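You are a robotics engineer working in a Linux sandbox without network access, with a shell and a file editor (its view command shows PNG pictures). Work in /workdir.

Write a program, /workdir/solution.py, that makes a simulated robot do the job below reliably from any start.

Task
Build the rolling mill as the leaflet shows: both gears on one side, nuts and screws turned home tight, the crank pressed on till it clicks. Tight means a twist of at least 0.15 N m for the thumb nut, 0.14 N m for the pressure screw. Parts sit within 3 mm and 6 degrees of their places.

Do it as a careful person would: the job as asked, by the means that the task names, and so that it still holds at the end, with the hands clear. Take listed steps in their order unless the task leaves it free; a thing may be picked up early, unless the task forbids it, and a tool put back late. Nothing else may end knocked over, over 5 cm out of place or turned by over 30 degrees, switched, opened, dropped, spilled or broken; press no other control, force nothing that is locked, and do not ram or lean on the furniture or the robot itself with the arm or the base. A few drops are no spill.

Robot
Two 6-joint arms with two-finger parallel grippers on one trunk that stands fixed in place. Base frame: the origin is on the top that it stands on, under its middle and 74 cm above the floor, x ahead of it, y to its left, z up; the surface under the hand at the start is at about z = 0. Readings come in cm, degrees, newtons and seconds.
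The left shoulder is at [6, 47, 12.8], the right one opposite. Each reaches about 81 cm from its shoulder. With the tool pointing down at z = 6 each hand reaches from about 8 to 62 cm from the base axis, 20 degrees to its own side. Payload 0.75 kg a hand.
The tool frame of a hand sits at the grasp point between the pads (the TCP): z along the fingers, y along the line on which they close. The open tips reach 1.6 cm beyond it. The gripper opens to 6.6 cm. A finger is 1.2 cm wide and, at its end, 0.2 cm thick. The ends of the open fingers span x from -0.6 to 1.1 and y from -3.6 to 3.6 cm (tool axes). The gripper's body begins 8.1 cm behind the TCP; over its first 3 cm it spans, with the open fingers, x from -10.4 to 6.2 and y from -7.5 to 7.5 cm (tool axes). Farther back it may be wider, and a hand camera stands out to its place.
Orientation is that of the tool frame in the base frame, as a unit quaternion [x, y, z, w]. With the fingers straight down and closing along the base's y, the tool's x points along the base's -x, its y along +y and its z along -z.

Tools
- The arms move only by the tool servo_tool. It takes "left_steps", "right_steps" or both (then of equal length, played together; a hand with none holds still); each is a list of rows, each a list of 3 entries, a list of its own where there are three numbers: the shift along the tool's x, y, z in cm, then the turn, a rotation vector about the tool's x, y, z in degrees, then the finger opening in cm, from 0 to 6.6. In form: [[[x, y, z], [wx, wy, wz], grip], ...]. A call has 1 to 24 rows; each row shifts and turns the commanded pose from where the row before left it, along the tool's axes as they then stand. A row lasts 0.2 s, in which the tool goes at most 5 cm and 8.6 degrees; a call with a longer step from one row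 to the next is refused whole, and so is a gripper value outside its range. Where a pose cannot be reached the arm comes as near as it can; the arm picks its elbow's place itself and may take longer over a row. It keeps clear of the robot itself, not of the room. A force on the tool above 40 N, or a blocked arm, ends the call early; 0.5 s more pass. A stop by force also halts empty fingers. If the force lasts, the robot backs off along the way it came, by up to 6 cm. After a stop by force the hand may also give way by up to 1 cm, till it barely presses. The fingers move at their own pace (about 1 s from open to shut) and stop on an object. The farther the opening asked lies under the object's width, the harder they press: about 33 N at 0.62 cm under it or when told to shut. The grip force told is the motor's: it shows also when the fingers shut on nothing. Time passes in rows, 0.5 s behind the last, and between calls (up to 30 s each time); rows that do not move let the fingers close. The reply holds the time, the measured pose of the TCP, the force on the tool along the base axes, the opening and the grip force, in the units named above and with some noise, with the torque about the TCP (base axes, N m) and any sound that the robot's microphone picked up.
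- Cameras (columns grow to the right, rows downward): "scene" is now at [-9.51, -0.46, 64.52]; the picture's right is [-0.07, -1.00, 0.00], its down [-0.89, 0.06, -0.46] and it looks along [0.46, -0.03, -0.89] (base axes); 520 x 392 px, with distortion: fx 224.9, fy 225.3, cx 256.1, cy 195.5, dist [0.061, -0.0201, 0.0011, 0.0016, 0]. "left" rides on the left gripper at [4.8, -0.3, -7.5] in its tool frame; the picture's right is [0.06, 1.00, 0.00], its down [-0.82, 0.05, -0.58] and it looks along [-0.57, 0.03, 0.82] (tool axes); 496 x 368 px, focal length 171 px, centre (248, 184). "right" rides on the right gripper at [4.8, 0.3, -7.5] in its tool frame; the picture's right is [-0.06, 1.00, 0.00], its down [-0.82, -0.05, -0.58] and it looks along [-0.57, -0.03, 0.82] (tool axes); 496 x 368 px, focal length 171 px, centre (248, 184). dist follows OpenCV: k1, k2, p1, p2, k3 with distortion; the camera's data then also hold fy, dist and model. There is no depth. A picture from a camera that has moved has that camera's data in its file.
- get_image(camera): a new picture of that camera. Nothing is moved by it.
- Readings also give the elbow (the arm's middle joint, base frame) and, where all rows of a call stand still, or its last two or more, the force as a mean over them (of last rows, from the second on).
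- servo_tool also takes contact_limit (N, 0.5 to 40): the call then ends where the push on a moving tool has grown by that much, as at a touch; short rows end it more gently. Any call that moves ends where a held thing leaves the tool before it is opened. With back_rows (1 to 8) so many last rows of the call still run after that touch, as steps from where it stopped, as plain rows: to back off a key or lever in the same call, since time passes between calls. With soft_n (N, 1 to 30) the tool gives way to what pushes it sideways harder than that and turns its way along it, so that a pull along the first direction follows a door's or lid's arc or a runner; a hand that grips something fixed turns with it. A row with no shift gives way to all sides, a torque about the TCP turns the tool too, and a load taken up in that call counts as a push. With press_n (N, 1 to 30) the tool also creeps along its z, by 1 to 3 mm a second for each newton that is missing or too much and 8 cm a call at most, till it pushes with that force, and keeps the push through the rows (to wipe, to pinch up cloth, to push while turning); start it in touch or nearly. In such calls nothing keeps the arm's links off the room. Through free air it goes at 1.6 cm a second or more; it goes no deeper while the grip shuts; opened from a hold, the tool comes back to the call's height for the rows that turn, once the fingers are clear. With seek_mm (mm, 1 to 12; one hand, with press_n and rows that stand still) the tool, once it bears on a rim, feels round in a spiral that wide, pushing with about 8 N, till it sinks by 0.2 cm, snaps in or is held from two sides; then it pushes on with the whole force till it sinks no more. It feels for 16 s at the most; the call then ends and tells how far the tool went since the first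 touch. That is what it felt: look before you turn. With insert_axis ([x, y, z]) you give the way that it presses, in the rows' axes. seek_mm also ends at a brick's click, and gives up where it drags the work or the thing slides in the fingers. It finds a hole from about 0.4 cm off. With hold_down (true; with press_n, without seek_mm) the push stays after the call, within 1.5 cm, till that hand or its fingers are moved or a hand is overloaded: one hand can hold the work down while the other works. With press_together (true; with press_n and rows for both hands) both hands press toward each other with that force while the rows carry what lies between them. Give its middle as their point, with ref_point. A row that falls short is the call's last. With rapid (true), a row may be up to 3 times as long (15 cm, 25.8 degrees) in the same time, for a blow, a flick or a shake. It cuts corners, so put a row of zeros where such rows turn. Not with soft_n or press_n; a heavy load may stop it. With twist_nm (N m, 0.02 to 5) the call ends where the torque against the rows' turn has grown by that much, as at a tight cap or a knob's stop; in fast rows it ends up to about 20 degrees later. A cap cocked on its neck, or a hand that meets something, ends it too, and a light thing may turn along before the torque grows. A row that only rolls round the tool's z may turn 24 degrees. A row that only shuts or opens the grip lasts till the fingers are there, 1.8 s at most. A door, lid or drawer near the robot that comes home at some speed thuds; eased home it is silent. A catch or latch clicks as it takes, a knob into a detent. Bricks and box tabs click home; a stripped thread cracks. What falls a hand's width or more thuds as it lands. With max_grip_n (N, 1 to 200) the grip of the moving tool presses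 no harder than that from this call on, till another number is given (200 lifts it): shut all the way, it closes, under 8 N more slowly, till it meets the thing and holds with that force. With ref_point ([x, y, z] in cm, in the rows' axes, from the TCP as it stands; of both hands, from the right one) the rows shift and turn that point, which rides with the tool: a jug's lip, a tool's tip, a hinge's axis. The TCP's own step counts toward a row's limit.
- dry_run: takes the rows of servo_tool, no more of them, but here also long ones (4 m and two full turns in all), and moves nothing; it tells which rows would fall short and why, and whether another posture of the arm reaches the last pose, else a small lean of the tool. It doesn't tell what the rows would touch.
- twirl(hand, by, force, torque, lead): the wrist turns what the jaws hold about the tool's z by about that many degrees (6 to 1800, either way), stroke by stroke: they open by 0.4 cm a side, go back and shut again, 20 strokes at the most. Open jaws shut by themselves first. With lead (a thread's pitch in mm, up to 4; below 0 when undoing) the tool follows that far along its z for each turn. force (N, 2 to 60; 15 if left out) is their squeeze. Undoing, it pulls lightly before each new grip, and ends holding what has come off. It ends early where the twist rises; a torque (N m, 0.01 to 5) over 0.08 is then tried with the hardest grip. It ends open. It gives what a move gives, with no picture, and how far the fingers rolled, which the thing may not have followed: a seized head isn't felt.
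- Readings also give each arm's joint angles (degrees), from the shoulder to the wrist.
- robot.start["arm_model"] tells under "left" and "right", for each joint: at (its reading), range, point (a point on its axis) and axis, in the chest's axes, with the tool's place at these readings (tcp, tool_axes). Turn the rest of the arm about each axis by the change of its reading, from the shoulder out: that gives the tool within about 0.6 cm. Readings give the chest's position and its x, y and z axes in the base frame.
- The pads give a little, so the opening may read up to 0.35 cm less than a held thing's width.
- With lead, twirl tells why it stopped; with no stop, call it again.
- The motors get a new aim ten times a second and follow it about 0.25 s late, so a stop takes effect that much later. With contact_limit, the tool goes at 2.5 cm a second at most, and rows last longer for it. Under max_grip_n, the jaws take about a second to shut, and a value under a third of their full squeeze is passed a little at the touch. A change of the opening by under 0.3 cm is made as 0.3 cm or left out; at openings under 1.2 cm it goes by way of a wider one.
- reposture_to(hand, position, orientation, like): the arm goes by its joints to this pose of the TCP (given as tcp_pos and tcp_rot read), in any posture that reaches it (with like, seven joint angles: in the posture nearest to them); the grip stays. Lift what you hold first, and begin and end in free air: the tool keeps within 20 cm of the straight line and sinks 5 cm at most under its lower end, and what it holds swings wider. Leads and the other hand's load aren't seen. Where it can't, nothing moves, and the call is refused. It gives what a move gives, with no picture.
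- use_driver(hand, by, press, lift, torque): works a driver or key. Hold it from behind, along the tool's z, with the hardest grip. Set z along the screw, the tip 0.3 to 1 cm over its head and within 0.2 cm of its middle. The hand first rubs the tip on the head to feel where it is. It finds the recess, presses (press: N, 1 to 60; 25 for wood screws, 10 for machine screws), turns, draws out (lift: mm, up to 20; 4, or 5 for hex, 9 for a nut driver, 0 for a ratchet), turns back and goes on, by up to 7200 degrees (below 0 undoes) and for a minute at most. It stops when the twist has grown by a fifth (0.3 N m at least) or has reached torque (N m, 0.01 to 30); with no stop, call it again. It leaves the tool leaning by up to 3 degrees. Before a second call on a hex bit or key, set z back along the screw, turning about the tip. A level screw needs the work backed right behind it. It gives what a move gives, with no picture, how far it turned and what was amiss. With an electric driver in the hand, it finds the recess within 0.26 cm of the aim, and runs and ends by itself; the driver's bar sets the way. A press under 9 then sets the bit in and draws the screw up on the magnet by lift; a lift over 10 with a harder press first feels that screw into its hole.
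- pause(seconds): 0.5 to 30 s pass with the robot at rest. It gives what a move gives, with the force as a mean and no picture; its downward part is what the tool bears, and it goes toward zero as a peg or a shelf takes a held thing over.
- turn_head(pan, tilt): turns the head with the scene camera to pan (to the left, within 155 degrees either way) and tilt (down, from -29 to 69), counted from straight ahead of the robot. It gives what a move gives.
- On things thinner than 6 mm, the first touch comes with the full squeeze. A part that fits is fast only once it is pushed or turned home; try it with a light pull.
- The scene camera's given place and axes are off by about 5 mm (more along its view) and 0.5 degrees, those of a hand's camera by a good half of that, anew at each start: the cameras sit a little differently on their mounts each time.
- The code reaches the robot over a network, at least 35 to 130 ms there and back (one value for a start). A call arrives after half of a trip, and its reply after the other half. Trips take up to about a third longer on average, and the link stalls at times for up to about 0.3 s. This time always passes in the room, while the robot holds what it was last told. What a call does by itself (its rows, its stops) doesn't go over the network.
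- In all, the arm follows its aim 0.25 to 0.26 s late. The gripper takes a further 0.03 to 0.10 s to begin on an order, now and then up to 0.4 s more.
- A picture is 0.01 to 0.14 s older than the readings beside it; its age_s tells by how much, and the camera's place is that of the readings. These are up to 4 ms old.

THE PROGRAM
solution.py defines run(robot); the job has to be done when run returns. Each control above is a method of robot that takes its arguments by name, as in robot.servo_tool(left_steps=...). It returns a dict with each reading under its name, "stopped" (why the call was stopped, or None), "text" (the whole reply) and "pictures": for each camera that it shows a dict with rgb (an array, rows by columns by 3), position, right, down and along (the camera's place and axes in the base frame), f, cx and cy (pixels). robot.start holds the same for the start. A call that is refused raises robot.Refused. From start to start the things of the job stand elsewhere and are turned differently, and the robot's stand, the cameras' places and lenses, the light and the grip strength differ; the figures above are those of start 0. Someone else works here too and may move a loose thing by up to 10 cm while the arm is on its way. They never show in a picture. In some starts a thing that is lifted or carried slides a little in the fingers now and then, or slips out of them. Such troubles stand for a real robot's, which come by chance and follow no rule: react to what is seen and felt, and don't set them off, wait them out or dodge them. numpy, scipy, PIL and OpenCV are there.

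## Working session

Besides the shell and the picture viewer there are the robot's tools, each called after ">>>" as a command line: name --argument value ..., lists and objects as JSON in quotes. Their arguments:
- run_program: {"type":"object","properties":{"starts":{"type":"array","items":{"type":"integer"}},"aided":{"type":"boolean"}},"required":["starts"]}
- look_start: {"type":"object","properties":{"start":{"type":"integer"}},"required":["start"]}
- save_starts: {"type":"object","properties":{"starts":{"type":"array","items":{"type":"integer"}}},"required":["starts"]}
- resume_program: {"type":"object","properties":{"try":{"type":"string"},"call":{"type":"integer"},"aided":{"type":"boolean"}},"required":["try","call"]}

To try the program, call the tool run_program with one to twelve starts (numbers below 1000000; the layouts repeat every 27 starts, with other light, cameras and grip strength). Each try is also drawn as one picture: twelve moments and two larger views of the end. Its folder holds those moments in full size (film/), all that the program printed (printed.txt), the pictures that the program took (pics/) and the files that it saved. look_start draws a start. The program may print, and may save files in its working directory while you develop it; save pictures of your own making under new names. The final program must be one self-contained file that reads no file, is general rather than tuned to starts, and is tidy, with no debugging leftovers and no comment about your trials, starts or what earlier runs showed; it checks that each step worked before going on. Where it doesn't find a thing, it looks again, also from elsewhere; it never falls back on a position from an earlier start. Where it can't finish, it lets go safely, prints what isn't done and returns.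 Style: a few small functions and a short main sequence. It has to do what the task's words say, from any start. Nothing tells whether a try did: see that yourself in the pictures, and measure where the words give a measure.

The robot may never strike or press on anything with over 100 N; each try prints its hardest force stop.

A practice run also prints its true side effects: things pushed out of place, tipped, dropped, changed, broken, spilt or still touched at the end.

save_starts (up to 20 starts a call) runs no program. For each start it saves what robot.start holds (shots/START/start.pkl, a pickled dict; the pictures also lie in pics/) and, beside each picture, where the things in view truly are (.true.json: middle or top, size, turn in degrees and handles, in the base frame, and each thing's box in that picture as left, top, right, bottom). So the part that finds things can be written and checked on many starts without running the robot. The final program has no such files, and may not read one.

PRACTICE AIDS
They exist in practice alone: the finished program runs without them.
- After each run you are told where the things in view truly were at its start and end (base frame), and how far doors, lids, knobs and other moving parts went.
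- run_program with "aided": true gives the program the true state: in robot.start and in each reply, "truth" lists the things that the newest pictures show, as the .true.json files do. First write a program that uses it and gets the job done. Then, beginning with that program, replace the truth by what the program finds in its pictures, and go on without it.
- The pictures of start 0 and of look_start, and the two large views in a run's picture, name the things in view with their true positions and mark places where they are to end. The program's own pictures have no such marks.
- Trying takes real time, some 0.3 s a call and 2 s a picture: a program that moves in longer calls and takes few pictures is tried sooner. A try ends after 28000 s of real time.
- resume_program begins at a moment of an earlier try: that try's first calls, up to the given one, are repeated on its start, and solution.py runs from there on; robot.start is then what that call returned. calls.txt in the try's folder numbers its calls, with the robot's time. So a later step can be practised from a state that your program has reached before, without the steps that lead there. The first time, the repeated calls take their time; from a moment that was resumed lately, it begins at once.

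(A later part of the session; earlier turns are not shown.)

View /workdir/runs/053_start113/film.png

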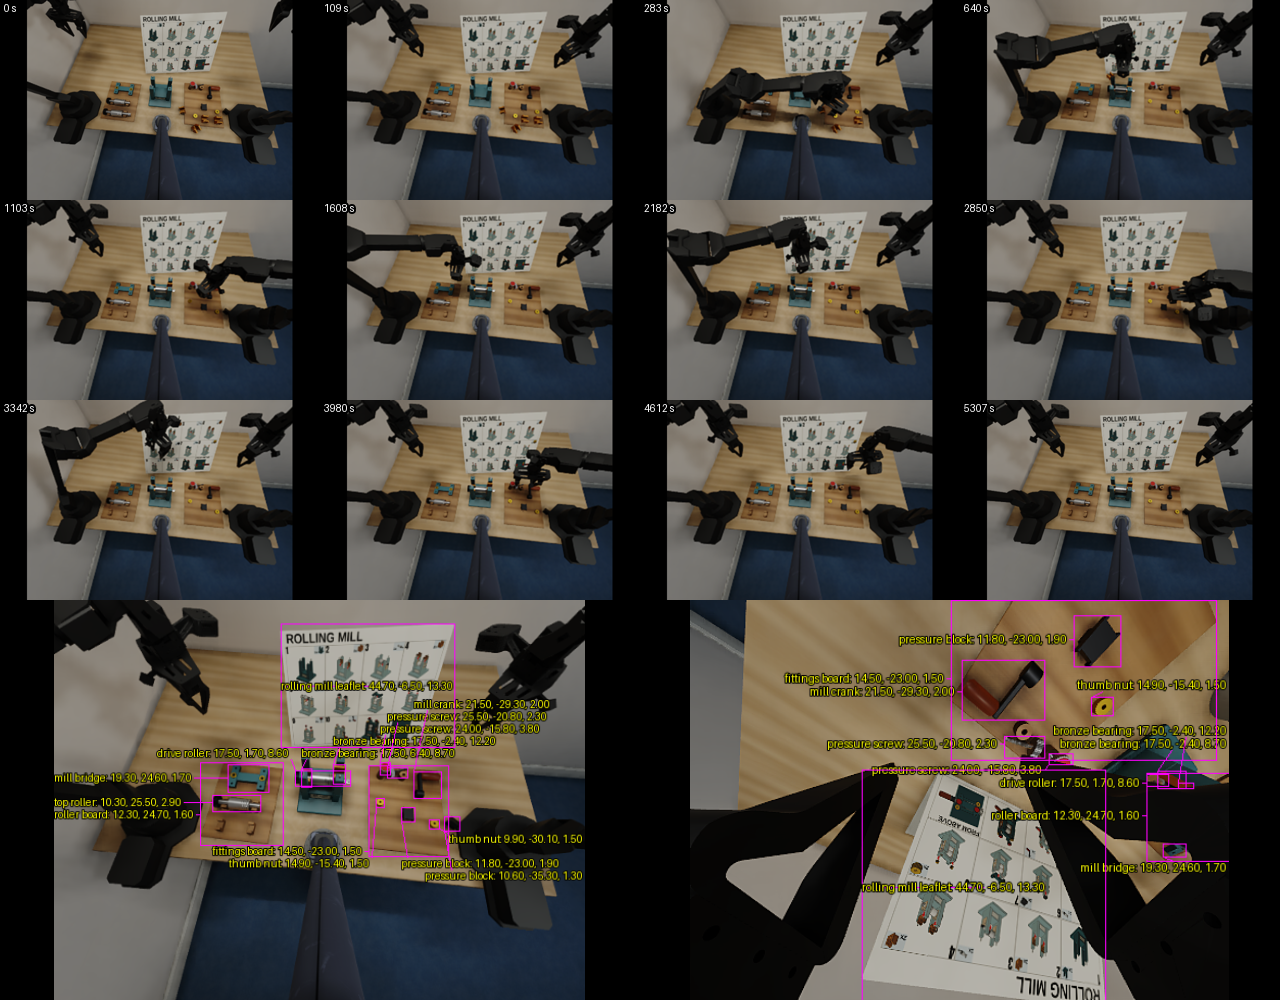

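View /workdir/runs/053_start115/film.png

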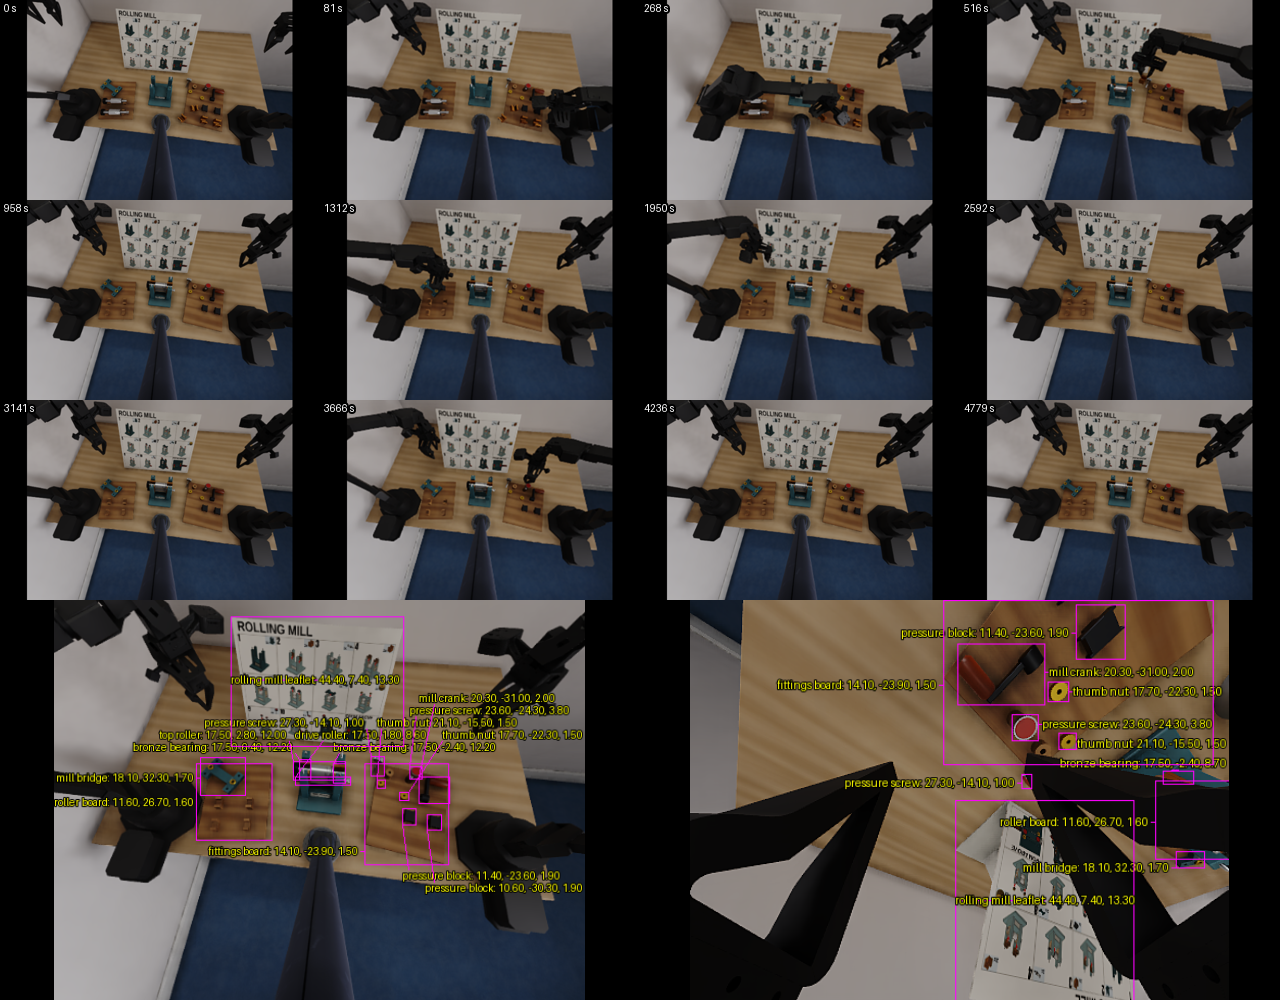

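```bash
cd /workdir && cat src/a_geom.py src/b_models.py src/c_vision.py
```

```text
"""Builds the rolling mill with two arms.

Models of the parts are fitted to the cameras' pictures. Each part is picked up, measured in the fingers, led into the
frame and looked at there before the next one follows. Lengths are in cm; poses are 4x4 matrices.
"""
from collections import namedtuple
from functools import lru_cache
from itertools import cycle, islice, product
from operator import attrgetter

import cv2
import numpy as np
from scipy import ndimage
from scipy.optimize import least_squares
from scipy.spatial import ConvexHull
from scipy.spatial.transform import Rotation

# ---------------------------------------------------------------- geometry

X, Y, Z = np.eye(3)
RNG = np.random.default_rng(0)


class Trouble(Exception):
    """A step did not work."""


def norm(v):
    return np.linalg.norm(v, axis=-1)


def unit(v):
    return np.asarray(v, float) / np.maximum(norm(v), 1e-12)[..., None]


def pose(p=(0, 0, 0), R=np.eye(3)):
    T = np.eye(4)
    T[:3, :3], T[:3, 3] = R, p
    return T


def twist(d):
    """The pose for a shift and a rotation vector."""
    return pose(d[:3], cv2.Rodrigues(np.array(d[3:], float))[0])


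def untwist(T):
    return np.r_[T[:3, 3], Rotation.from_matrix(T[:3, :3]).as_rotvec()]


def shift(x=0, y=0, z=0):
    return pose([x, y, z])


def turn(x=0, y=0, z=0):
    return twist(np.radians([0, 0, 0, x, y, z]))


def inv(T):
    return pose(-T[:3, :3].T @ T[:3, 3], T[:3, :3].T)


def move(T, points):
    return np.asarray(points, float) @ T[:3, :3].T + T[:3, 3]


def spins(axis, step):
    """The turns about an axis, every so many degrees."""
    return [turn(*axis * a) for a in range(0, 360, step)]


def axes(p, z, y):
    """The pose at p with this z axis and its y axis as near to y as can be."""
    x = unit(np.cross(y, z))
    return pose(p, np.c_[x, np.cross(unit(z), x), unit(z)])


def box(xs, ys, zs):
    return np.array([[x, y, z] for x in xs for y in ys for z in zs], float)


def prism(polygon, span, axis):
    return np.vstack([np.insert(np.array(polygon, float), axis, s, 1) for s in span])


def rod(radii, span, axis=2, at=(0, 0), sides=20):
    """The corners of a round solid that has these radii at these places along an axis."""
    a = np.arange(sides) * 2 * np.pi / sides
    ring = np.c_[np.cos(a), np.sin(a)] * 2 / (1 + np.cos(np.pi / sides))
    return np.vstack([prism(ring * r + at, [s], axis) for r, s in zip(np.broadcast_to(radii, len(span)), span)])


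def mirrored(solids, axis):
    return solids + [s * (1 - 2 * np.eye(3)[axis]) for s in solids]


def lattice(reach, step):
    """Points so far apart that reach so far from zero along each axis."""
    return np.stack(np.meshgrid(*(np.arange(-(r // step), r // step + 1) * step for r in reach)), -1).reshape(-1, 3)


def edge_samples(corners, step):
    """Points along a convex solid's edges, each with the edge's direction and the normals of its two faces."""
    hull = ConvexHull(corners)
    normals = hull.equations[:, :3]
    for (f, k), g in np.ndenumerate(hull.neighbors):
        if g > f and normals[f] @ normals[g] < .9999:
            a, b = corners[np.delete(hull.simplices[f], k)]
            n = max(1, round(norm(b - a) / step))
            yield from ([a + (i + .5) / n * (b - a), unit(b - a), normals[f], normals[g]] for i in range(n))


class Shape:
    """A union of convex solids, each of one colour, with points sampled along its edges."""

    def __init__(self, solids, colours=0, step=.2):
        self.solids, self.corners, self.colours = solids, np.vstack(solids), np.broadcast_to(colours, len(solids))
        self.centre = (self.corners.min(0) + self.corners.max(0)) / 2
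        self.radius = norm(self.corners - self.centre).max()
        self.planes = [np.unique(ConvexHull(corners).equations.round(5), axis=0) for corners in solids]
        self.edges = self.unburied(np.array([edge for corners in solids for edge in edge_samples(corners, step)]))
        self.skin = np.vstack([self.corners, self.edges[:, 0]])
        self.girth = len(self.seen_from(self.centre + [20, 30, 60])[0])

    def unburied(self, edges):
        """The edge samples that are neither inside another solid nor on a flush seam."""
        p, _, n1, n2 = edges.transpose(1, 0, 2)
        cos = (n1 * n2).sum(1)[:, None]
        d1, d2 = .02 * unit(cos * n1 - n2), .02 * unit(cos * n2 - n1)
        c1, c2, e1, e2 = (self.depth(p + d) > 0 for d in (d1 + n1 / 200, d2 + n2 / 200, n1 / 40 - d1, n2 / 40 - d2))
        return edges[(~c1 & ~c2) | (~c1 & e1) | (~c2 & e2)]

    def depth(self, points):
        """How deep each point lies inside (negative outside)."""
        return np.max([-(points @ q[:, :3].T + q[:, 3]).max(1) for q in self.planes], 0)

    def hides(self, eye, points):
        """For each point, whether the shape is in the way from the eye to it."""
        points, hit = np.asarray(points), np.zeros(len(points), bool)
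        for q in self.planes:
            rate = (points - eye) @ q[:, :3].T
            t = -(q[:, :3] @ eye + q[:, 3] + .015) / np.where(np.abs(rate) < 1e-9, 1e-9, rate)
            hit |= np.where(rate < 0, t, 0).max(1).clip(0) < np.where(rate >= 0, t, 1).min(1).clip(max=1)
        return hit

    def seen_from(self, eye):
        """The edge samples that show from there, and which of them are rims."""
        p, _, n1, n2 = self.edges.transpose(1, 0, 2)
        a, b = (n1 * (eye - p)).sum(1), (n2 * (eye - p)).sum(1)
        k = np.flatnonzero((a * b < 0) | (((n1 * n2).sum(1) < .7) & (np.maximum(a, b) > 0)))
        k = k[~self.hides(eye, p[k])]
        return self.edges[k], (a * b < 0)[k]


# ---------------------------------------------------------------- the kit and the hand

def flanges(z0, z1):
    return mirrored(mirrored([box([1.555, 1.9], [1.07, 1.35], [z0, z1])], 1), 0)


def bearing_solids():
    groove = [(0, .92), (.39, 1.02), (.68, 1.31), (.78, 1.7)]
    wall = [(.78, 0), (1.555, 0), (1.555, 3.4), (1.03, 3.4), (.78, 3.1)]
    halves = [wall] + [[(p[0], 0), (q[0], 0), p, q] for p, q in zip(groove, groove[1:])]
    return mirrored([prism(h, [-1.35, 1.35], 1) for h in halves], 0) + flanges(0, 3.4)


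def roller_solids(end):
    return [rod(1.7, [-2.9, 2.9], 1), rod(.75, [end, 6.08], 1, sides=14), rod(1.77, [6.08, 7.22], 1)]


def frame_solids():
    rounding = ((0, .35), (.1, .1), (.35, 0), (1.05, 0), (1.3, .1), (1.4, .35))
    plate = np.vstack([box([e - 7.5, 7.5 - e], [e - 6.6, 6.6 - e], [z]) for z, e in rounding])
    cheek = [box([-3.58, 3.58], [3.43, 5.37], [1.4, 7])] + mirrored([box([1.62, 3.58], [3.43, 5.37], [7, 15.6])], 0)
    pins = [rod(.3 if x * y < 0 else .25, [15.6, 17.8 if x * y < 0 else 16.6], 2, (x, y), 10)
            for x in (-2.6, 2.6) for y in (-4.4, 4.4)]
    return [plate, box([-3, 3], [-3.43, 3.43], [1.4, 5.2])] + mirrored(cheek, 1) + pins


def roller_board_solids():
    cradles = [box([x + s * .85, x + s * 1.55], [3.6, 5.2], [.8, 3.2]) for x in (-8.5, -2) for s in (-1, 1)]
    return [box([-12, 12], [-9.5, 9.5], [0, .8])] + mirrored(cradles, 1)


def robot_solids():
    trunk = [rod(5, [0, 4]), rod(3.8, [4, 9]), np.vstack([rod(3, [9]), rod(3, [40], 2, (-6, 0))])]
    plate = move(shift(6, 47) @ turn(z=22.5), rod(10.6, [0, 1], sides=8))
    return trunk + mirrored([plate, rod([6.5, 6.5, 6], [1, 8, 16], 2, (6, 47), 12)], 1)


def bridge_solids():
    end = [box([-3.6, 3.6], [3.3, 5.5], [0, 1.4]), rod(.82, [1.4, 1.8], 2, (0, 4.4), 16)]
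    return [box([-1.36, 1.36], [-3.3, 3.3], [0, 1.4])] + mirrored(end, 1)


TABLE, WOOD, BRONZE, BRASS, BLACK, PALE, RED, TEAL = range(8)
SHAPES = {
    'table': Shape([box([-7, 80], [-62, 62], [-3, 0])], TABLE, 20),
    'frame': Shape(frame_solids(), [TEAL] * 8 + [PALE] * 4, .3),
    'fittings board': Shape([box([-13, 13], [-10.5, 10.5], [0, .8])]
                            + [rod(1.2, [.8, 3], 2, (9.5, y), 12) for y in (.8, 7.2)], WOOD, .4),
    'roller board': Shape(roller_board_solids(), WOOD, .4),
    'leaflet': Shape([prism([(-9.65, 0), (-9.35, 0), (5, 26.5), (4.7, 26.5)], [-21, 21], 1),
                      box([-9.4, 9.65], [-21, 21], [0, .3])], PALE, .6),
    'robot': Shape(robot_solids(), BLACK, .5),
    'bearing': Shape(bearing_solids(), BRONZE, .15),
    'block': Shape([box([-1.555, 1.555], [-1.35, 1.35], [1, 2.2]), box([-.75, .75], [-1.35, 1.35], [0, 1])]
                   + flanges(1, 2.2), BLACK, .15),
    'drive roller': Shape(roller_solids(-6.17) + [rod(.56, [-7.7, -6.17], 1, sides=12)], [PALE, PALE, BLACK, PALE]),
    'top roller': Shape(roller_solids(-5.8), [PALE, PALE, BLACK]),
    'bridge': Shape(bridge_solids(), [TEAL] + [TEAL, BRASS] * 2),
    'nut': Shape([rod(.8, [0, .35], sides=16), rod(1.1, [.35, 1.41], sides=16)]
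                 + [rod(.3, [z, z + .03], sides=8) for z in (-.03, 1.41)], BRASS, .15),
    'screw': Shape([rod([.3, .4, .4], [0, .1, 4.8], sides=12), rod(1.5, [4.8, 5.8]), rod(1.22, [5.8, 6])],
                   [PALE, PALE, RED], .15),
    'crank': Shape([rod(1.17, [0, 2.05]), box([1, 6.75], [-.73, .73], [1.13, 1.84]),
                    rod([.8, 1.17, 1.17, .8], [1.9, 2.2, 6.95, 7.25], 2, (6, 0), 16)], [BLACK, BLACK, RED]),
}
SHAPES['bridged frame'] = Shape(frame_solids() + [s + 15.6 * Z for s in bridge_solids()],
                                [*SHAPES['frame'].colours, *SHAPES['bridge'].colours], .3)

FINGER = np.vstack([box([-.15, .88], [0, .06], [1.63]), box([-1.52, 1.67], [.38, 2.06], [-2.53])])
FINGER_ROOT = np.vstack([rod(1, [.38, 6], 1, (.9, -3.8), 12), box([-2.1], [.25, 6], [-3.2]),
                         box([-2.5, 1.9], [.2, 6], [-7])])


def fingers(opening, solids=(FINGER, FINGER_ROOT)):
    return mirrored([s + Y * opening / 2 for s in solids], 1)


@lru_cache(None)
def hand(opening):
    """What a hand can bump into things with: fingers, rail, two cameras and wrist."""
    root = box([-2.4, 2.8], [.4, 2.7], [-5.5, -8])
    finger = [np.vstack([FINGER, box([-.25, .95], [.22], [1.6])]), np.vstack([FINGER[4:], root])]
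    body = [box([-2.7, 2.7], [-7.5, 7.5], [-7.7, -12]), box([2.7, 6.3], [-1.9, 1.9], [-7.3, -11]),
            box([-11.6, -2.7], [-2.3, 2.3], [-8.3, -14]), rod(4, [-12, -23], sides=8)]
    return Shape(fingers(opening, finger) + body, BLACK, .45)


def fingertips(opening):
    """The edges of the fingers that show clearly in their own hand's camera."""
    tips = Shape(fingers(opening, [FINGER]), BLACK, .1)
    x, y, z = tips.edges[:, 0].T
    tips.edges = tips.edges[(z > -2.2) & ~((x > .9) & (np.abs(y) < opening / 2 + .39) & (z < .9))]
    return tips


# ---------------------------------------------------------------- pictures

# A small colour model: from a pixel's hue and brightness, against the table's, to the shares of the eight materials.
COLOUR_FEATURES = np.float32([
    [-.66, -1.02, .15, -2.14, -.24, 2.08, -.43, .54, -.76, -1.68],
    [-5.58, .26, -3.41, -2.01, -2.01, -2.85, .44, -3.97, -1.71, 1.7],
    [1.7, 4.19, -3.28, 1.7, 4.33, -2.11, 7.15, -4.34, -8.34, -.98],
    [.3, 2.56, -4, -1.13, -.14, -.8, -2.15, -2.46, -.17, -.78],
    [-.51, .3, -.3, .07, -.3, .31, .08, .46, .3, .28],
    [.12, .42, -.41, .18, .21, .03, -.2, 0, .2, -.36],
])
COLOUR_CLASSES = np.float32([
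    [-2.5, 5, 3.4, -.5, -3.5, -1.7, -5.2, 2.1, -6.2, -3.9],
    [0, -2.7, -2.3, -.9, 1.2, 4.6, 2.3, -2.8, 1.6, 1.3],
    [-3.1, -1.7, -4.3, 1.4, .1, 1, -2.3, -3.8, -.1, 3.6],
    [-2.3, -4.9, -1.7, 1.3, -1.5, -2.5, -1.3, 1.9, 2.1, 1.6],
    [2.7, .6, 2.3, 1.7, -.1, 1.6, 4.6, -.2, 1.7, .7],
    [3.2, 1.9, 2.1, -4, 2.3, -.7, .7, .9, -.7, -1],
    [1.5, 1.3, -2.3, -.6, 4.6, -1, .9, -.4, -.8, -.7],
    [.5, .5, 2.9, 1.5, -3.1, -1.4, .3, 2.3, 2.4, -1.6],
])


def colour_shares(image, wood):
    """One layer for each material: how likely each pixel is to show it."""
    r, g, b = np.float32(np.log(image + 4) - wood).reshape(-1, 3).T
    light = np.float32([1, 3 * (wood[0] - wood[2] - .4), 3 * (wood.mean() - 4.8)]) @ COLOUR_FEATURES[[0, 4, 5]]
    hidden = COLOUR_FEATURES[1:4].T @ [r - b, 2 * r - 3 * g + b, (r + g + b) / 3] + light[:, None]
    odds = np.exp(COLOUR_CLASSES @ np.tanh(hidden))
    return (odds / odds.sum(0)).reshape(8, *image.shape[:2])


def sample(image, uv):
    uv = np.asarray(uv, np.float32)
    values = cv2.remap(image, uv.reshape(len(uv), -1, 2), None, cv2.INTER_LINEAR)
    return values.reshape(uv.shape[:-1] + image.shape[2:])


class Picture:
    """A picture with its camera's pose T; `free` marks the pixels that the hand does not cover."""

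    def __init__(self, data):
        R = Rotation.from_matrix(np.c_[data['right'], data['down'], data['along']]).as_matrix()
        self.T, self.rgb = pose(data['position'], R), data['rgb']
        self.f = np.array([data['f'], data.get('fy', data['f'])])
        self.c = np.array([data['cx'], data['cy']]) - .5
        self.dist = np.array(data.get('dist', np.zeros(5)), float)
        self.smooth = cv2.GaussianBlur(self.rgb.astype(np.float32), (0, 0), .6)
        self.free = np.ones(self.rgb.shape[:2], np.uint8)
        self.shares = None

    def wood_tone(self):
        """The colour of the lit table top, against which all other colours are judged."""
        uv = self.project(np.mgrid[0:45:.5, -40:40:.5, :1].reshape(3, -1).T)[:, None]
        tone = np.log(sample(self.smooth, uv)[sample(self.free, uv) > 0] + 4)
        tone = tone[np.abs(tone[:, 0] - tone[:, 2] - .65) < .55]
        return np.median(tone[tone.mean(1) > np.percentile(tone.mean(1), 60)], 0)

    def read_colours(self, wood):
        """Nothing can be told of black parts in front of the black robot."""
        self.shares = colour_shares(self.smooth, wood)
        self.shares[BLACK, self.silhouette(SHAPES['robot'].solids, pose()) > 0] = .5

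    def project(self, points):
        p = (points - self.T[:3, 3]) @ self.T[:3, :3]
        xy = p[:, :2] / np.maximum(p[:, 2:], .1)
        if self.dist.any():
            k1, k2, p1, p2, _ = self.dist
            r = np.minimum((xy ** 2).sum(1, keepdims=True), 4)
            xy = xy * (1 + r * (k1 + r * k2) + 2 * xy @ [[p2], [p1]]) + r * [p2, p1]
        return xy * self.f + self.c

    def sees(self, points):
        return sample(self.free, self.project(points)[:, None])[:, 0] > 0

    def paint(self, shape, T):
        """The shape's colour at each pixel of a window round it (-1 beside it), and the window's corner."""
        points = move(T, shape.corners)
        uv = self.project(points).clip(-400, 900)
        corner, cuts = np.floor(uv.min(0)) - 4, np.cumsum([0] + [len(s) for s in shape.solids])
        window = np.full((np.ceil(uv.max(0)) - corner + 5).astype(int)[::-1], -1, np.int16)
        pixels = np.round((uv - corner) * 8).astype(np.int32)
        for k in np.argsort(-np.add.reduceat(norm(points - self.T[:3, 3]), cuts[:-1]) / np.diff(cuts)):
            cv2.fillConvexPoly(window, cv2.convexHull(pixels[cuts[k]:cuts[k + 1]]), int(shape.colours[k]), shift=3)
        return window, corner

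    def silhouette(self, solids, T):
        mask = np.zeros_like(self.free)
        for corners in solids:
            points = move(T, corners)
            if ((points - self.T[:3, 3]) @ self.T[:3, 2]).max() > .3:
                uv = np.round(self.project(points).clip(-3000, 3000) * 8).astype(np.int32)
                cv2.fillConvexPoly(mask, cv2.convexHull(uv), 1, shift=3)
        return mask

    def crop(self, corner, size, colours):
        """A window of the free pixels and of these colours' shares."""
        return [cv2.warpAffine(layer, np.c_[np.eye(2), -corner], tuple(map(int, size[::-1])), flags=cv2.INTER_NEAREST)
                for layer in [self.free] + [self.shares[colour] for colour in colours]]

    def votes(self, shape, T, offsets):
        """For each offset of the shape: the pixels in it that have its colour, less those that have not."""
        window, corner = self.paint(shape, T)
        centre = move(T, shape.centre)
        shifts = self.project(centre + offsets) - self.project(centre[None])
        r = min(int(np.abs(shifts).max()) + 1, 80)
        free, *shares = self.crop(corner - r, np.add(window.shape, 2 * r), set(shape.colours))
        total = sum(cv2.matchTemplate((2 * share - 1) * free, np.float32(window == colour), cv2.TM_CCORR)
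                    for colour, share in zip(set(shape.colours), shares))
        return sample(total, shifts[:, None] + r)[:, 0]

    def outline(self, shape, T, others=()):
        """The shape's visible edge points, their pixels, their outward normals there and which are rims."""
        eye = self.T[:3, 3]
        edges, rim = shape.seen_from(move(inv(T), eye))
        if not len(edges):
            return np.zeros((0, 3)), np.zeros((0, 2)), np.zeros((0, 2)), rim
        p, t, n1, n2 = edges.transpose(1, 0, 2)
        uv, along, out = (self.project(move(T, p + .05 * d)) for d in (0, t, n1 + n2))
        normals = unit(along - uv) @ [[0, 1], [-1, 0]]
        normals *= np.where((normals * (out - uv)).sum(1) < 0, -1, 1)[:, None]
        depth = (move(T, p) - eye) @ self.T[:3, 2]
        ok = (depth > 1) & (norm(along - uv) * depth > .01 * self.f[0]) & self.sees(move(T, p))
        for other in others:
            ok &= ~other.shape.hides(move(inv(other.T), eye), move(inv(other.T) @ T, p))
        return p[ok], uv[ok], normals[ok], rim[ok]

    def nearest_edges(self, uv, normals, rim, colours, reach):
        """How far along each normal the nearest step in the picture lies, and how clear it is (0 to 1)."""
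        r = max(2.5 * reach, 2)
        d = np.arange(-r - 1.5, r + 1.51, .5)
        lines = uv[:, None] + d[:, None] * normals[:, None]
        side = (normals @ [[0, 1], [-1, 0]])[:, None]
        profile = sum(sample(self.smooth, lines + k * side) for k in (-1, 0, 1)) / 3
        g = norm(profile[:, 3:-1] - profile[:, 1:-3]) * (sample(self.free, lines[:, 2:-2]) > 0)
        before, here, after = g[:, :-2], g[:, 1:-1], g[:, 2:]
        clear = (here >= after) * (here > before) * here ** 2 / (here ** 2 + 25)
        weight = np.exp(-.3 * (d[3:-3] / reach) ** 2)
        if self.shares is not None:
            own = sum(sample(self.shares[colour], lines) for colour in set(colours))
            weight = weight * (1 + 3 * rim[:, None] * (own[:, :-6] - own[:, 6:]).clip(-.2, 1))
        k = np.arange(len(uv)), (clear * weight).argmax(1)
        fine = .25 * (before - after)[k] / np.minimum((before - 2 * here + after)[k], -1e-6)
        return d[3:-3][k[1]] + fine.clip(-.5, .5), clear[k]


Fit = namedtuple('Fit', 'T match evidence')  # match: the share of rims found; evidence: edges found, less those missed


def edge_equations(picture, shape, T, P, reach, others):
    """For each edge point in sight: its move in pixels for a twist about T @ P, its gap, clearness and kind."""
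    p, uv, normals, rim = picture.outline(shape, T, others)
    if not len(p):
        return np.zeros((0, 6)), np.zeros(0), np.zeros(0), rim[:0]
    C, p = inv(picture.T) @ T @ P, move(inv(P), p)
    seen = move(C, p)
    a = normals * picture.f / seen[:, 2:]
    G = np.c_[a, -(a * seen[:, :2]).sum(1) / seen[:, 2]] @ C[:3, :3]
    return np.c_[G, np.cross(p, G)], *picture.nearest_edges(uv, normals, rim, shape.colours, reach), rim


def fit(pictures, shape, T, spread=(2, 2, 2, .15, .15, .15), reaches=(4, 3, 2, 1.5, 1, 1), others=(), pivot=None):
    """Moves the shape from about T onto the pictures' edges. Its shift and turn spread along the pivot's axes."""
    T = twist(untwist(T))  # keeps rounding errors from growing over many fits
    P = inv(T) @ (pose(move(T, shape.centre)) if pivot is None else twist(untwist(pivot)))
    start, prior = T @ P, np.diag(1 / np.square(spread))
    for reach in reaches:
        rows = [edge_equations(picture, shape, T, P, reach, others) for picture in pictures]
        if sum(row[3].sum() for row in rows) < 10:
            return Fit(T, 0, 0)
        J, gap, clear, rim = map(np.concatenate, zip(*rows))
        off, step = untwist(inv(start) @ T @ P), np.zeros(6)
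        for _ in range(4):
            weight = clear / (reach ** 2 + ((gap - J @ step) / .4) ** 2)
            step = np.linalg.solve(J.T @ (J * weight[:, None]) + prior, J.T @ (weight * gap) - prior @ off)
        T = T @ P @ twist(step) @ inv(P)
    miss = np.abs(gap - J @ step)
    return Fit(T, np.mean((clear * (miss < .7))[rim]), np.sum(clear * (miss < 1) - .25) / (shape.girth * len(pictures)))


def contrast(pictures, shape, T):
    """How much more of the shape's colours there is in its outline than round it, up to 1."""
    sums = np.zeros((2, 2))
    for picture in pictures:
        window, corner = picture.paint(shape, T)
        free, *shares = picture.crop(corner, window.shape, set(shape.colours))
        near, far = (cv2.dilate(np.uint8(window >= 0), np.ones((k, k), np.uint8)) for k in (3, 9))
        own = sum(share * (window == colour) for colour, share in zip(set(shape.colours), shares))
        sums += [[(mask * free * values).sum(), (mask * free).sum()]
                 for mask, values in ((window >= 0, own), (far - near, sum(shares)))]
    return np.subtract(*(sums[:, 0] / (sums[:, 1] + 1)))


def score(pictures, shape, found):
    return (found.evidence + contrast(pictures, shape, found.T)) / 2


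def best_pose(pictures, shape, guesses, offsets, keep=4, **options):
    """Tries each guess with each offset by its colours and fits the best of them. Gives pose and score."""
    votes = np.array([sum(picture.votes(shape, T, offsets) for picture in pictures) for T in guesses])
    fits = [fit(pictures, shape, pose(offsets[votes[k].argmax()]) @ guesses[k], **options)
            for k in np.argsort(-votes.max(1))[:keep]]
    return max(((f.T, score(pictures, shape, f)) for f in fits), key=lambda found: found[1])


def colour_spots(pictures, colours, size, grid, known):
    """The places in a grid that most pictures show in these colours, the likeliest first, besides the known solids."""
    points, total, weights = grid.reshape(-1, 3), 0, 0
    for picture in pictures:
        uv = picture.project(points).reshape(len(grid), -1, 2)
        explained = picture.silhouette(known, pose())
        weight = sample(picture.free * (1 - cv2.dilate(explained, np.ones((5, 5), np.uint8))), uv).ravel()
        weight = weight / np.maximum(norm(points - picture.T[:3, 3]), 20) ** 3
        total, weights = total + weight * sample(picture.shares[colours].sum(0), uv).ravel(), weights + weight
    value = (total / (weights + .3 * 20. ** -3)) ** 2
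    value = ndimage.gaussian_filter(value.reshape(grid.shape[:3]), size / norm(points[1] - points[0]), mode='constant')
    peaks = np.flatnonzero((value == ndimage.maximum_filter(value, 5)) & (value > .08))
    return points[peaks[np.argsort(-value.ravel()[peaks])]]
```

```bash
cd /workdir && cat src/d_arm.py; cut -c1-200 src/e_find.py
```

```text
# ---------------------------------------------------------------- the arms

UPPER_ARM, FOREARM, HAND, ELBOW_OFFSET = 30.594, 30., 19.97, np.arctan(.2)
LOWEST, HIGHEST = np.radians([[-170, -101, 24, -160, 9, -170], [170, 68, 176, 160, 124, 170]])
SLACK = np.radians([2, 2, 9, 8, 3, 5])  # how far plans keep from the joints' limits
DEAD_BAND = np.radians([.15, .62, .36, .15, .18, .2])  # how far friction lets each joint trail its command
MOST_DROOP = np.radians([0, 1.5, 1.5, 0, .7, 0])
CALIBRATION_SPREAD = np.r_[np.radians([1.2, .5, .5, 3, 2, 2.5]),  # the joints' zeros
                           .8, .6, .1, np.radians([.2, .2]),  # the base's place; the sag of shoulder and elbow
                           .04, .04, .04, np.radians([.15, .15, .15])]  # the camera on its mount
OPEN = 6.6
PAD, TIP, CAMERA = np.array([[.37, 0, .93], [.37, 0, 1.63], [4.8, 0, -7.5]])  # in the tool's axes


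def about(axis, radians):
    return cv2.Rodrigues(axis * radians)[0]


def down(x, y, z, heading=0, lean=0):
    """A tool pose with the fingers down, leaning by `lean` toward `heading`, where its camera looks."""
    return shift(x, y, z) @ turn(z=heading) @ turn(y=180 - lean)


class Arm:
    """One arm. It learns where its tool truly is, and leads each joint through its friction."""

    def __init__(self, robot, side, last_seen):
        self.robot, self.side, self.sign, self.last_seen = robot, side, 1 if side == 'left' else -1, last_seen
        self.shoulder = np.add(robot.start['chest position'], robot.start['arm_model'][side]['point'][1])
        self.errors, self.sightings, self.clicked = np.zeros(len(CALIBRATION_SPREAD)), [], False
        self.note(robot.start)
        self.aim, self.goal, self.droop, self.way = self.q, self.q, np.zeros(6), np.zeros(6)
        self.grip, self.load, self.width, self.wood = OPEN, None, 0, None
        self.told_mount = self.mount = inv(self.forward(self.q)) @ Picture(robot.start['pictures'][side]).T

    # Kinematics as read from the motors.

    def forward(self, q):
        waist, forearm = about(Z, q[0]), about(Y, q[1] + q[2])
        wrist = self.elbow(q) + waist @ forearm[:, 2] * FOREARM
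        R = waist @ forearm @ about(Z, q[3]) @ about(Y, q[4]) @ about(Z, q[5])
        return pose(wrist + HAND * R[:, 2], R)

    def elbow(self, q):
        return self.shoulder + about(Z, q[0]) @ about(Y, q[1] + ELBOW_OFFSET)[:, 2] * UPPER_ARM

    def backward(self, T, near):
        """The joint angles for a tool pose, with the wrist turned like `near`."""
        x, y, z = wrist = T[:3, 3] - HAND * T[:3, 2] - self.shoulder
        bend = np.arccos(np.clip((wrist @ wrist - UPPER_ARM ** 2 - FOREARM ** 2) / (2 * UPPER_ARM * FOREARM), -1, 1))
        lift = np.arctan2(np.hypot(x, y), z) - np.arctan2(FOREARM * np.sin(bend), UPPER_ARM + FOREARM * np.cos(bend))
        R = (about(Z, np.arctan2(y, x)) @ about(Y, lift + bend)).T @ T[:3, :3]
        sign = 1 if R[0, 2] * np.cos(near[3]) + R[1, 2] * np.sin(near[3]) >= 0 else -1
        roll, pitch = np.arctan2(sign * R[1, 2], sign * R[0, 2]), sign * np.arccos(np.clip(R[2, 2], -1, 1))
        rest = (about(Z, roll) @ about(Y, pitch)).T @ R
        return np.array([np.arctan2(y, x), lift - ELBOW_OFFSET, bend + ELBOW_OFFSET, roll, pitch,
                         np.arctan2(rest[1, 0], rest[0, 0])])

    # True kinematics: the joints' zero errors, their sag and a shift of the base are added.

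    def joint_errors(self, q, errors):
        upper, fore = np.sin(q[1] + ELBOW_OFFSET), np.sin(q[1] + q[2])
        return errors[:6] + np.r_[0, errors[9] * (fore + upper - 1.3), errors[10] * (fore - .8), 0, 0, 0]

    def tool_at(self, q, errors):
        return pose(errors[6:9]) @ self.forward(q + self.joint_errors(q, errors))

    def camera_at(self, q, errors):
        return self.tool_at(q, errors) @ self.mount @ twist(errors[11:])

    def joints_for(self, T, near=np.zeros(6)):
        q = self.backward(pose(-self.errors[6:9]) @ T, near)
        return q - self.joint_errors(q - self.errors[:6], self.errors)

    def within_reach(self, q, slack=0):
        """Inside the joints' ranges or no farther out than now, with the left elbow kept in from the wall."""
        inside = (np.minimum(LOWEST, self.goal - .01) + slack < q) & (q < np.maximum(HIGHEST, self.goal + .01) - slack)
        wall = max(abs(self.shoulder[1]) + 8, self.elbow(self.goal)[1] + .2) - 25 * np.min(slack).clip(max=0)
        return inside.all() and self.elbow(q)[1] < wall

    def gap_to_base(self, q, points):
        """How far points of the hand are from the space round the arm's base that the robot keeps it out of."""
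        x, y, z = (move(self.forward(q), points) - self.shoulder * (1 - Z)).T
        return np.max([np.hypot(x, y) - 11.2, .25 * x - .97 * self.sign * y - 10.05, z - 9], 0).min()

    @property
    def tool(self):
        return self.tool_at(self.q, self.errors)

    def calibrate(self, q, camera, at):
        """Learns the errors from one more true camera pose, which was measured on a thing at `at`."""
        self.sightings.append((q, inv(camera) @ pose(at), pose(-np.array(at))))

        def misfit(errors):
            gaps = [untwist(A @ self.camera_at(joints, errors) @ B) for joints, B, A in self.sightings]
            return np.r_[np.ravel(gaps / np.repeat([.05, .004], 3)), errors / CALIBRATION_SPREAD]
        self.errors = least_squares(misfit, self.errors, x_scale=CALIBRATION_SPREAD, loss='soft_l1', f_scale=2,
                                    max_nfev=6).x

    # Readings and pictures.

    def note(self, reply):
        self.reply, self.opening = reply, reply[self.side + '_opening']
        self.clicked |= any(sound in reply['text'].partition('heard:')[2] for sound in ('snap', 'click'))
        T = pose(reply[self.side + '_tcp_pos'], Rotation.from_quat(reply[self.side + '_tcp_rot']).as_matrix())
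        self.q = self.backward(T, np.radians(reply[self.side + '_joint angles'][1:]) * -self.sign)
        return reply

    def look(self):
        picture = Picture(self.robot.get_image(camera=self.side)['pictures'][self.side])
        picture.side, picture.q = self.side, self.backward(picture.T @ inv(self.told_mount), self.q)
        picture.T, picture.tool = self.camera_at(picture.q, self.errors), self.tool_at(picture.q, self.errors)
        covered = picture.silhouette(fingers(self.opening), picture.T @ inv(self.mount))
        covered[310:] = 1
        picture.free = cv2.erode(1 - covered, np.ones((5, 5), np.uint8), borderValue=0)
        self.wood = picture.wood_tone() if self.wood is None else self.wood
        picture.read_colours(self.wood)
        return picture

    def find_mount(self):
        """Measures where the camera truly sits on the hand, from the open fingers' edges."""
        picture = self.look()
        picture.T, picture.free, picture.shares = self.mount, np.ones_like(picture.free), None
        seen = fit([picture], fingertips(self.opening), pose(), (.3, .3, .3, .004, .004, .004),
                   (10, 8, 8, 6, 6, 4, 3, 2, 1.5, 1, 1), pivot=pose())
        self.mount = inv(seen.T) @ self.mount

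    # Motion.

    def line(self, start, T, step):
        """Joint angles along the straight way from the joint angles `start` to the tool pose T."""
        end, begin = self.joints_for(T, start), self.tool_at(start, self.errors)[:3, 3]
        count = int(max(norm(T[:3, 3] - begin) / step, np.degrees(np.abs(end - start)).max() / min(6, 4 * step))) + 1
        path = []
        for t in np.arange(1, count + 1) / count:
            q = start + t * (end - start)
            path.append(self.joints_for(pose(begin + t * (T[:3, 3] - begin), self.tool_at(q, self.errors)[:3, :3]), q))
        return path

    def path(self, start, poses, step):
        path = [start]
        for T in poses:
            path += self.line(path[-1], T, step)
        return path[1:]

    def rows_to(self, aim):
        """The servo rows that take the commanded pose to these joint angles."""
        start, end = self.forward(self.aim), self.forward(aim)
        d = untwist(inv(start) @ end)
        count = int(max(norm(d[:3]) / 4.9, np.degrees(norm(d[3:])) / 8.5)) + 1
        self.aim = aim
        return [[(about(d[3:], -k / count) @ d[:3] / count).tolist(), np.degrees(d[3:] / count).tolist(), self.grip]
                for k in range(count)]

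    def follow(self, path, learn=1, **options):
        """Moves through joint angles and learns from the miss: a small one is droop, the rest lies in the command."""
        rows, rest = [], self.droop - np.clip(self.droop, -MOST_DROOP, MOST_DROOP)
        self.aim, self.droop = self.aim + rest, self.droop - rest
        for q in path:
            self.way = np.clip(self.way + np.degrees(q - self.goal) / .15, -1, 1)
            rows += self.rows_to(q - self.droop + DEAD_BAND * self.way)
            self.goal = q
        arrived = self.play(rows, **options)
        if learn and arrived:
            self.droop, self.goal = self.droop + learn * np.clip(self.q - self.goal, -.04, .04), self.q
        self.check_load()
        return arrived

    def play(self, rows, **options):
        """Tells whether all rows ran in full. If not, the robot has set the commanded pose to where the arm got."""
        for k in range(0, len(rows), 24):
            reply = self.note(self.robot.servo_tool(**{self.side + '_steps': rows[k:k + 24]}, **options))
            if reply['stopped'] or 'out of reach' in reply['text']:
                self.aim, self.goal, self.way = self.q - self.droop * (not reply['stopped']), self.q, np.zeros(6)
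                return False
        return True

    def go(self, *poses, step=3., **options):
        """Moves straight through these true tool poses. Tells whether it got there."""
        path = self.path(self.goal, poses, step)
        if not all(self.within_reach(q, -.02) for q in path):
            raise Trouble(f'the {self.side} arm cannot reach there')
        return self.follow(path, **options)

    def set_grip(self, opening, **options):
        self.grip = float(np.clip(opening, 0, OPEN))
        self.play([[[0, 0, 0], [0, 0, 0], self.grip]], **options)

    def roll(self, degrees, rate=24, **options):
        """Turns the last joint alone. Tells whether it got there."""
        count = int(abs(degrees) / rate) + 1
        self.aim, self.goal = (q + [0, 0, 0, 0, 0, np.radians(degrees)] for q in (self.aim, self.goal))
        return self.play([[[0, 0, 0], [0, 0, degrees / count], self.grip]] * count, **options)

    def push(self, way):
        """The force with which the tool presses along a direction."""
        return -way @ self.reply[self.side + '_force']

    def twist(self):
        """The torque against a turn to the right about the fingers."""
        return -self.tool[:3, 2] @ self.reply[self.side + '_moment']

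    def offset(self, T):
        """How far the load, or else the pads, are from where the tool pose T would have them."""
        return ((self.tool - T) @ np.r_[self.load.T[:3, 3] if self.load else PAD, 1])[:3]

    def aim_at(self, T, way, tolerance=.035):
        """Comes up to a pose along `way`, again and again till the joints' friction leaves the tool on that line."""
        side = unit(np.cross(way, T[:3, 3] - self.shoulder))
        run_up = pose(.5 * side - 1.6 * way) @ T, pose(-.6 * way) @ T
        for k in range(12):
            if not self.go(*run_up, T, step=.7, learn=max(.35, 1 / (k + 1))):
                raise Trouble(f'something stops the {self.side} arm')
            if norm(np.cross(self.offset(T), way)) < tolerance + .004 * k and abs(self.offset(T) @ way) < .15:
                return

    def holds(self, width):
        return abs(self.opening + .1 - width) < .35

    def check_load(self):
        """Notes where the load is. The opening tells if it has shifted or fallen out."""
        load = self.load
        if load:
            self.last_seen[load.kind] = self.tool[:3, 3]
        if load and not self.holds(self.width):
            self.load, self.width = load if self.opening > .3 else None, self.opening + .1
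            raise Trouble(f'the {load.kind} has slipped')


# ---------------------------------------------------------------- finding things

class Thing:
    """A shape at the pose T. The score tells how well the pictures bear that out."""

    def __init__(self, kind, T, score=1, shape=None):
        self.kind, self.shape, self.T, self.score = kind, shape or SHAPES[kind], T, score

    @property
    def centre(self):
        return move(self.T, self.shape.centre)

    def holds(self, points, margin=0):
        return self.shape.depth(move(inv(self.T), points)) > -margin


LEVEL, STILL = (2, 2, 2, 1e-4, 1e-4, .15), (.05, .05, .05, 1e-4, 1e-4, .003)  # spreads for fits
WIDE, NARROW = (6, 4, 3, 2, 1.5, 1), (3, 2, 1.5, 1)  # how far a fit looks for edges in each round, in pixels
Look = namedtuple('Look', 'colours size mark ups alike')
LOOKS = {  # the colours, size and place of a patch that marks a part; what points up at rest; turns that change nothing
    'crank': Look([RED], .9, (6, 0, 4.6), [Y, -Y, unit([-.2, 0, 1])], [pose()]),
    'bridge': Look([TEAL, BRASS], 2, (0, 0, .7), [Z, -Z, X], spins(Z, 180)),
    'drive roller': Look([PALE], 1.2, (0, 0, 0), [Z], spins(Y, 15)),
    'top roller': Look([PALE], 1.2, (0, 0, 0), [Z], spins(Y, 15)),
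    'bearing': Look([BRONZE], 1, (0, 0, 1.7), [Z, -Z, X, Y], spins(Z, 180)),
    'nut': Look([BRASS], .6, (0, 0, .8), [Z, -Z, X], spins(Z, 15)),
    'block': Look([BLACK], .9, (0, 0, 1.4), [Z, -Z, X, Y, unit([.87, 0, 1])], spins(Z, 180)),
    'screw': Look([PALE, RED], .7, (0, 0, 5.3), [Z, -Z, X], spins(Z, 15)),
}


def raised(up):
    """The turn that makes this direction of a shape point up."""
    return inv(axes((0, 0, 0), up, Y if abs(up[1]) < .5 else Z))


def distinct(kind, poses):
    """These poses without those that are turned like an earlier one."""
    alike, kept = np.array(LOOKS[kind].alike)[:, :3, :3], []
    for T in poses:
        if all((T[:3, :3] @ alike * K[:3, :3]).sum((1, 2)).max() < 2.98 for K in kept):
            kept.append(T)
    return kept


def nearest_views(pictures, point, count=5):
    seeing = [p for p in pictures if p.sees(point + box(*[[-1.3, 1.3]] * 3)).all()]
    return sorted(seeing, key=lambda p: norm(p.T[:3, 3] - point))[:count]


def identify(kind, pictures, spot, *hints):
    """The pose that best explains a spot as this kind of part: at rest, or else tilted."""
    look, shape, views = LOOKS[kind], SHAPES[kind], nearest_views(pictures, spot)
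    if not views:
        return Thing(kind, pose(spot), 0)
    reach = max(1.25, 1.5 * look.size)
    offsets = lattice((reach, reach, reach), reach / 4.1)
    mark = pose(look.mark)
    rests = [distinct(kind, [pose(spot) @ S @ raised(up) @ inv(mark) for S in spins(Z, 15)]) for up in look.ups]
    found = [best_pose(views, shape, guesses, offsets, spread=LEVEL) for guesses in rests]
    T, plain = max(found, key=lambda f: f[1])
    tilts = [F @ mark @ turn(*RNG.normal(0, 20, 3)) @ inv(mark) for F, _ in found + [(T, 0)] * 3 for _ in range(20)]
    tilted, better = max(best_pose(views, shape, tilts, offsets / 2, 6),
                         best_pose(views, shape, [T, *hints], offsets / 4), key=lambda f: f[1])
    return Thing(kind, tilted, better) if better > plain + .05 else Thing(kind, T, plain)


def choose(kind, count, pictures, spots, known, least):
    """Up to so many parts of a kind at these spots, apart from each other and from known things."""
    found, best = [], []
    for spot in spots[:count + 5]:
        if not any(thing.holds([spot], .3)[0] and thing.score > .45 for thing in found):
            found.append(identify(kind, pictures, spot))
    for thing in sorted(found, key=lambda t: -t.score):
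        taken = any(other.holds([thing.centre, move(thing.T, LOOKS[kind].mark)]).any() for other in known + best)
        if thing.score > least and not taken and move(thing.T, thing.shape.corners)[:, 2].min() > -.5:
            best.append(thing)
    return best


def find(kind, count, pictures, known):
    """Up to so many parts of a kind on the table."""
    look, known = LOOKS[kind], [thing for thing in known if thing.shape.colours[0] not in (TABLE, WOOD)]
    grid = np.mgrid[-6:52:.5, -42:42:.5, .5:7.1:.5].transpose(1, 2, 3, 0)
    spots = colour_spots(pictures, look.colours, look.size, grid, [move(t.T, s) for t in known for s in t.shape.solids])
    parts = choose(kind, count, pictures, spots, known, .25)
    return [part for part in parts if move(part.T, part.shape.corners)[:, 2].min() < 1.6][:count]


def find_astray(kind, place, pictures, known):
    """A part that lies on the frame, out of its place."""
    look, grid = LOOKS[kind], np.mgrid[-11:11:.5, -12:12:.5, 2:21:.5].transpose(1, 2, 3, 0) + place[:3, 3] * (1 - Z)
    confusing = look.colours + [BRASS, BRONZE] * (BRASS in look.colours or BRONZE in look.colours)
    solids = [move(t.T, s) for t in known for s, colour in zip(t.shape.solids, t.shape.colours) if colour in confusing]
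    spots = [move(place, look.mark) + Z, *colour_spots(pictures, look.colours, look.size, grid, solids)]
    return choose(kind, 1, pictures, spots, known, .4)[:1]


def name_rollers(rollers, pictures):
    """The drive roller is the one with a splined end."""
    if len(rollers) < 2:
        return []
    spline = Shape(SHAPES['drive roller'].solids[-1:], PALE)
    top, drive = sorted(rollers, key=lambda r: contrast(nearest_views(pictures, move(r.T, spline.centre)), spline, r.T))
    return [top, Thing('drive roller', drive.T, drive.score)]


def is_gone(thing, pictures):
    views = nearest_views(pictures, thing.centre)
    return len(views) > 1 and best_pose(views, thing.shape, [thing.T], lattice((.3, .3, 0), .1))[1] < .25


def refind(thing, pictures, doubt, **options):
    """Fits a thing that is within about so many centimetres along each axis of where it is believed to be."""
    middle = pose(thing.centre)
    turns = RNG.normal(0, [doubt[2], doubt[2], 3 * doubt[0] - 2 * doubt[2]], (8, 3))
    guesses = [middle @ turn(*degrees) @ inv(middle) @ thing.T for degrees in turns]
    T, _ = best_pose(pictures, thing.shape, guesses, lattice(doubt, doubt[0] / 6), reaches=WIDE, **options)
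    fits = [fit(pictures, thing.shape, start, **options) for start in (T, thing.T)]
    return max(fits, key=lambda f: f.match + f.evidence)


FIXTURES = {  # where to search for the big things: middle and reach of the search, and turns
    'frame': ((18, 0), (12, 12), range(-90, 90, 10)),
    'fittings board': ((14, -23), (8, 8), range(-180, 180, 10)),
    'roller board': ((14, 23), (8, 8), range(-180, 180, 10)),
    'leaflet': ((46, 0), (8, 24), range(-36, 37, 12)),
}


def find_fixture(kind, picture):
    middle, reach, yaws = FIXTURES[kind]
    guesses = [pose(p + [*middle, 0]) @ turn(z=yaw) for p in lattice((*reach, 0), 4) for yaw in yaws]
    keep = len(guesses) if kind == 'leaflet' else 8  # its colour alone does not tell paper from a wall
    return Thing(kind, *best_pose([picture], SHAPES[kind], guesses, lattice((2, 2, 0), .4), keep,
                                  spread=(5, 5, 1e-3, 1e-4, 1e-4, .2), reaches=(8, 6, 4, 3, 2, 1, 1)))
```

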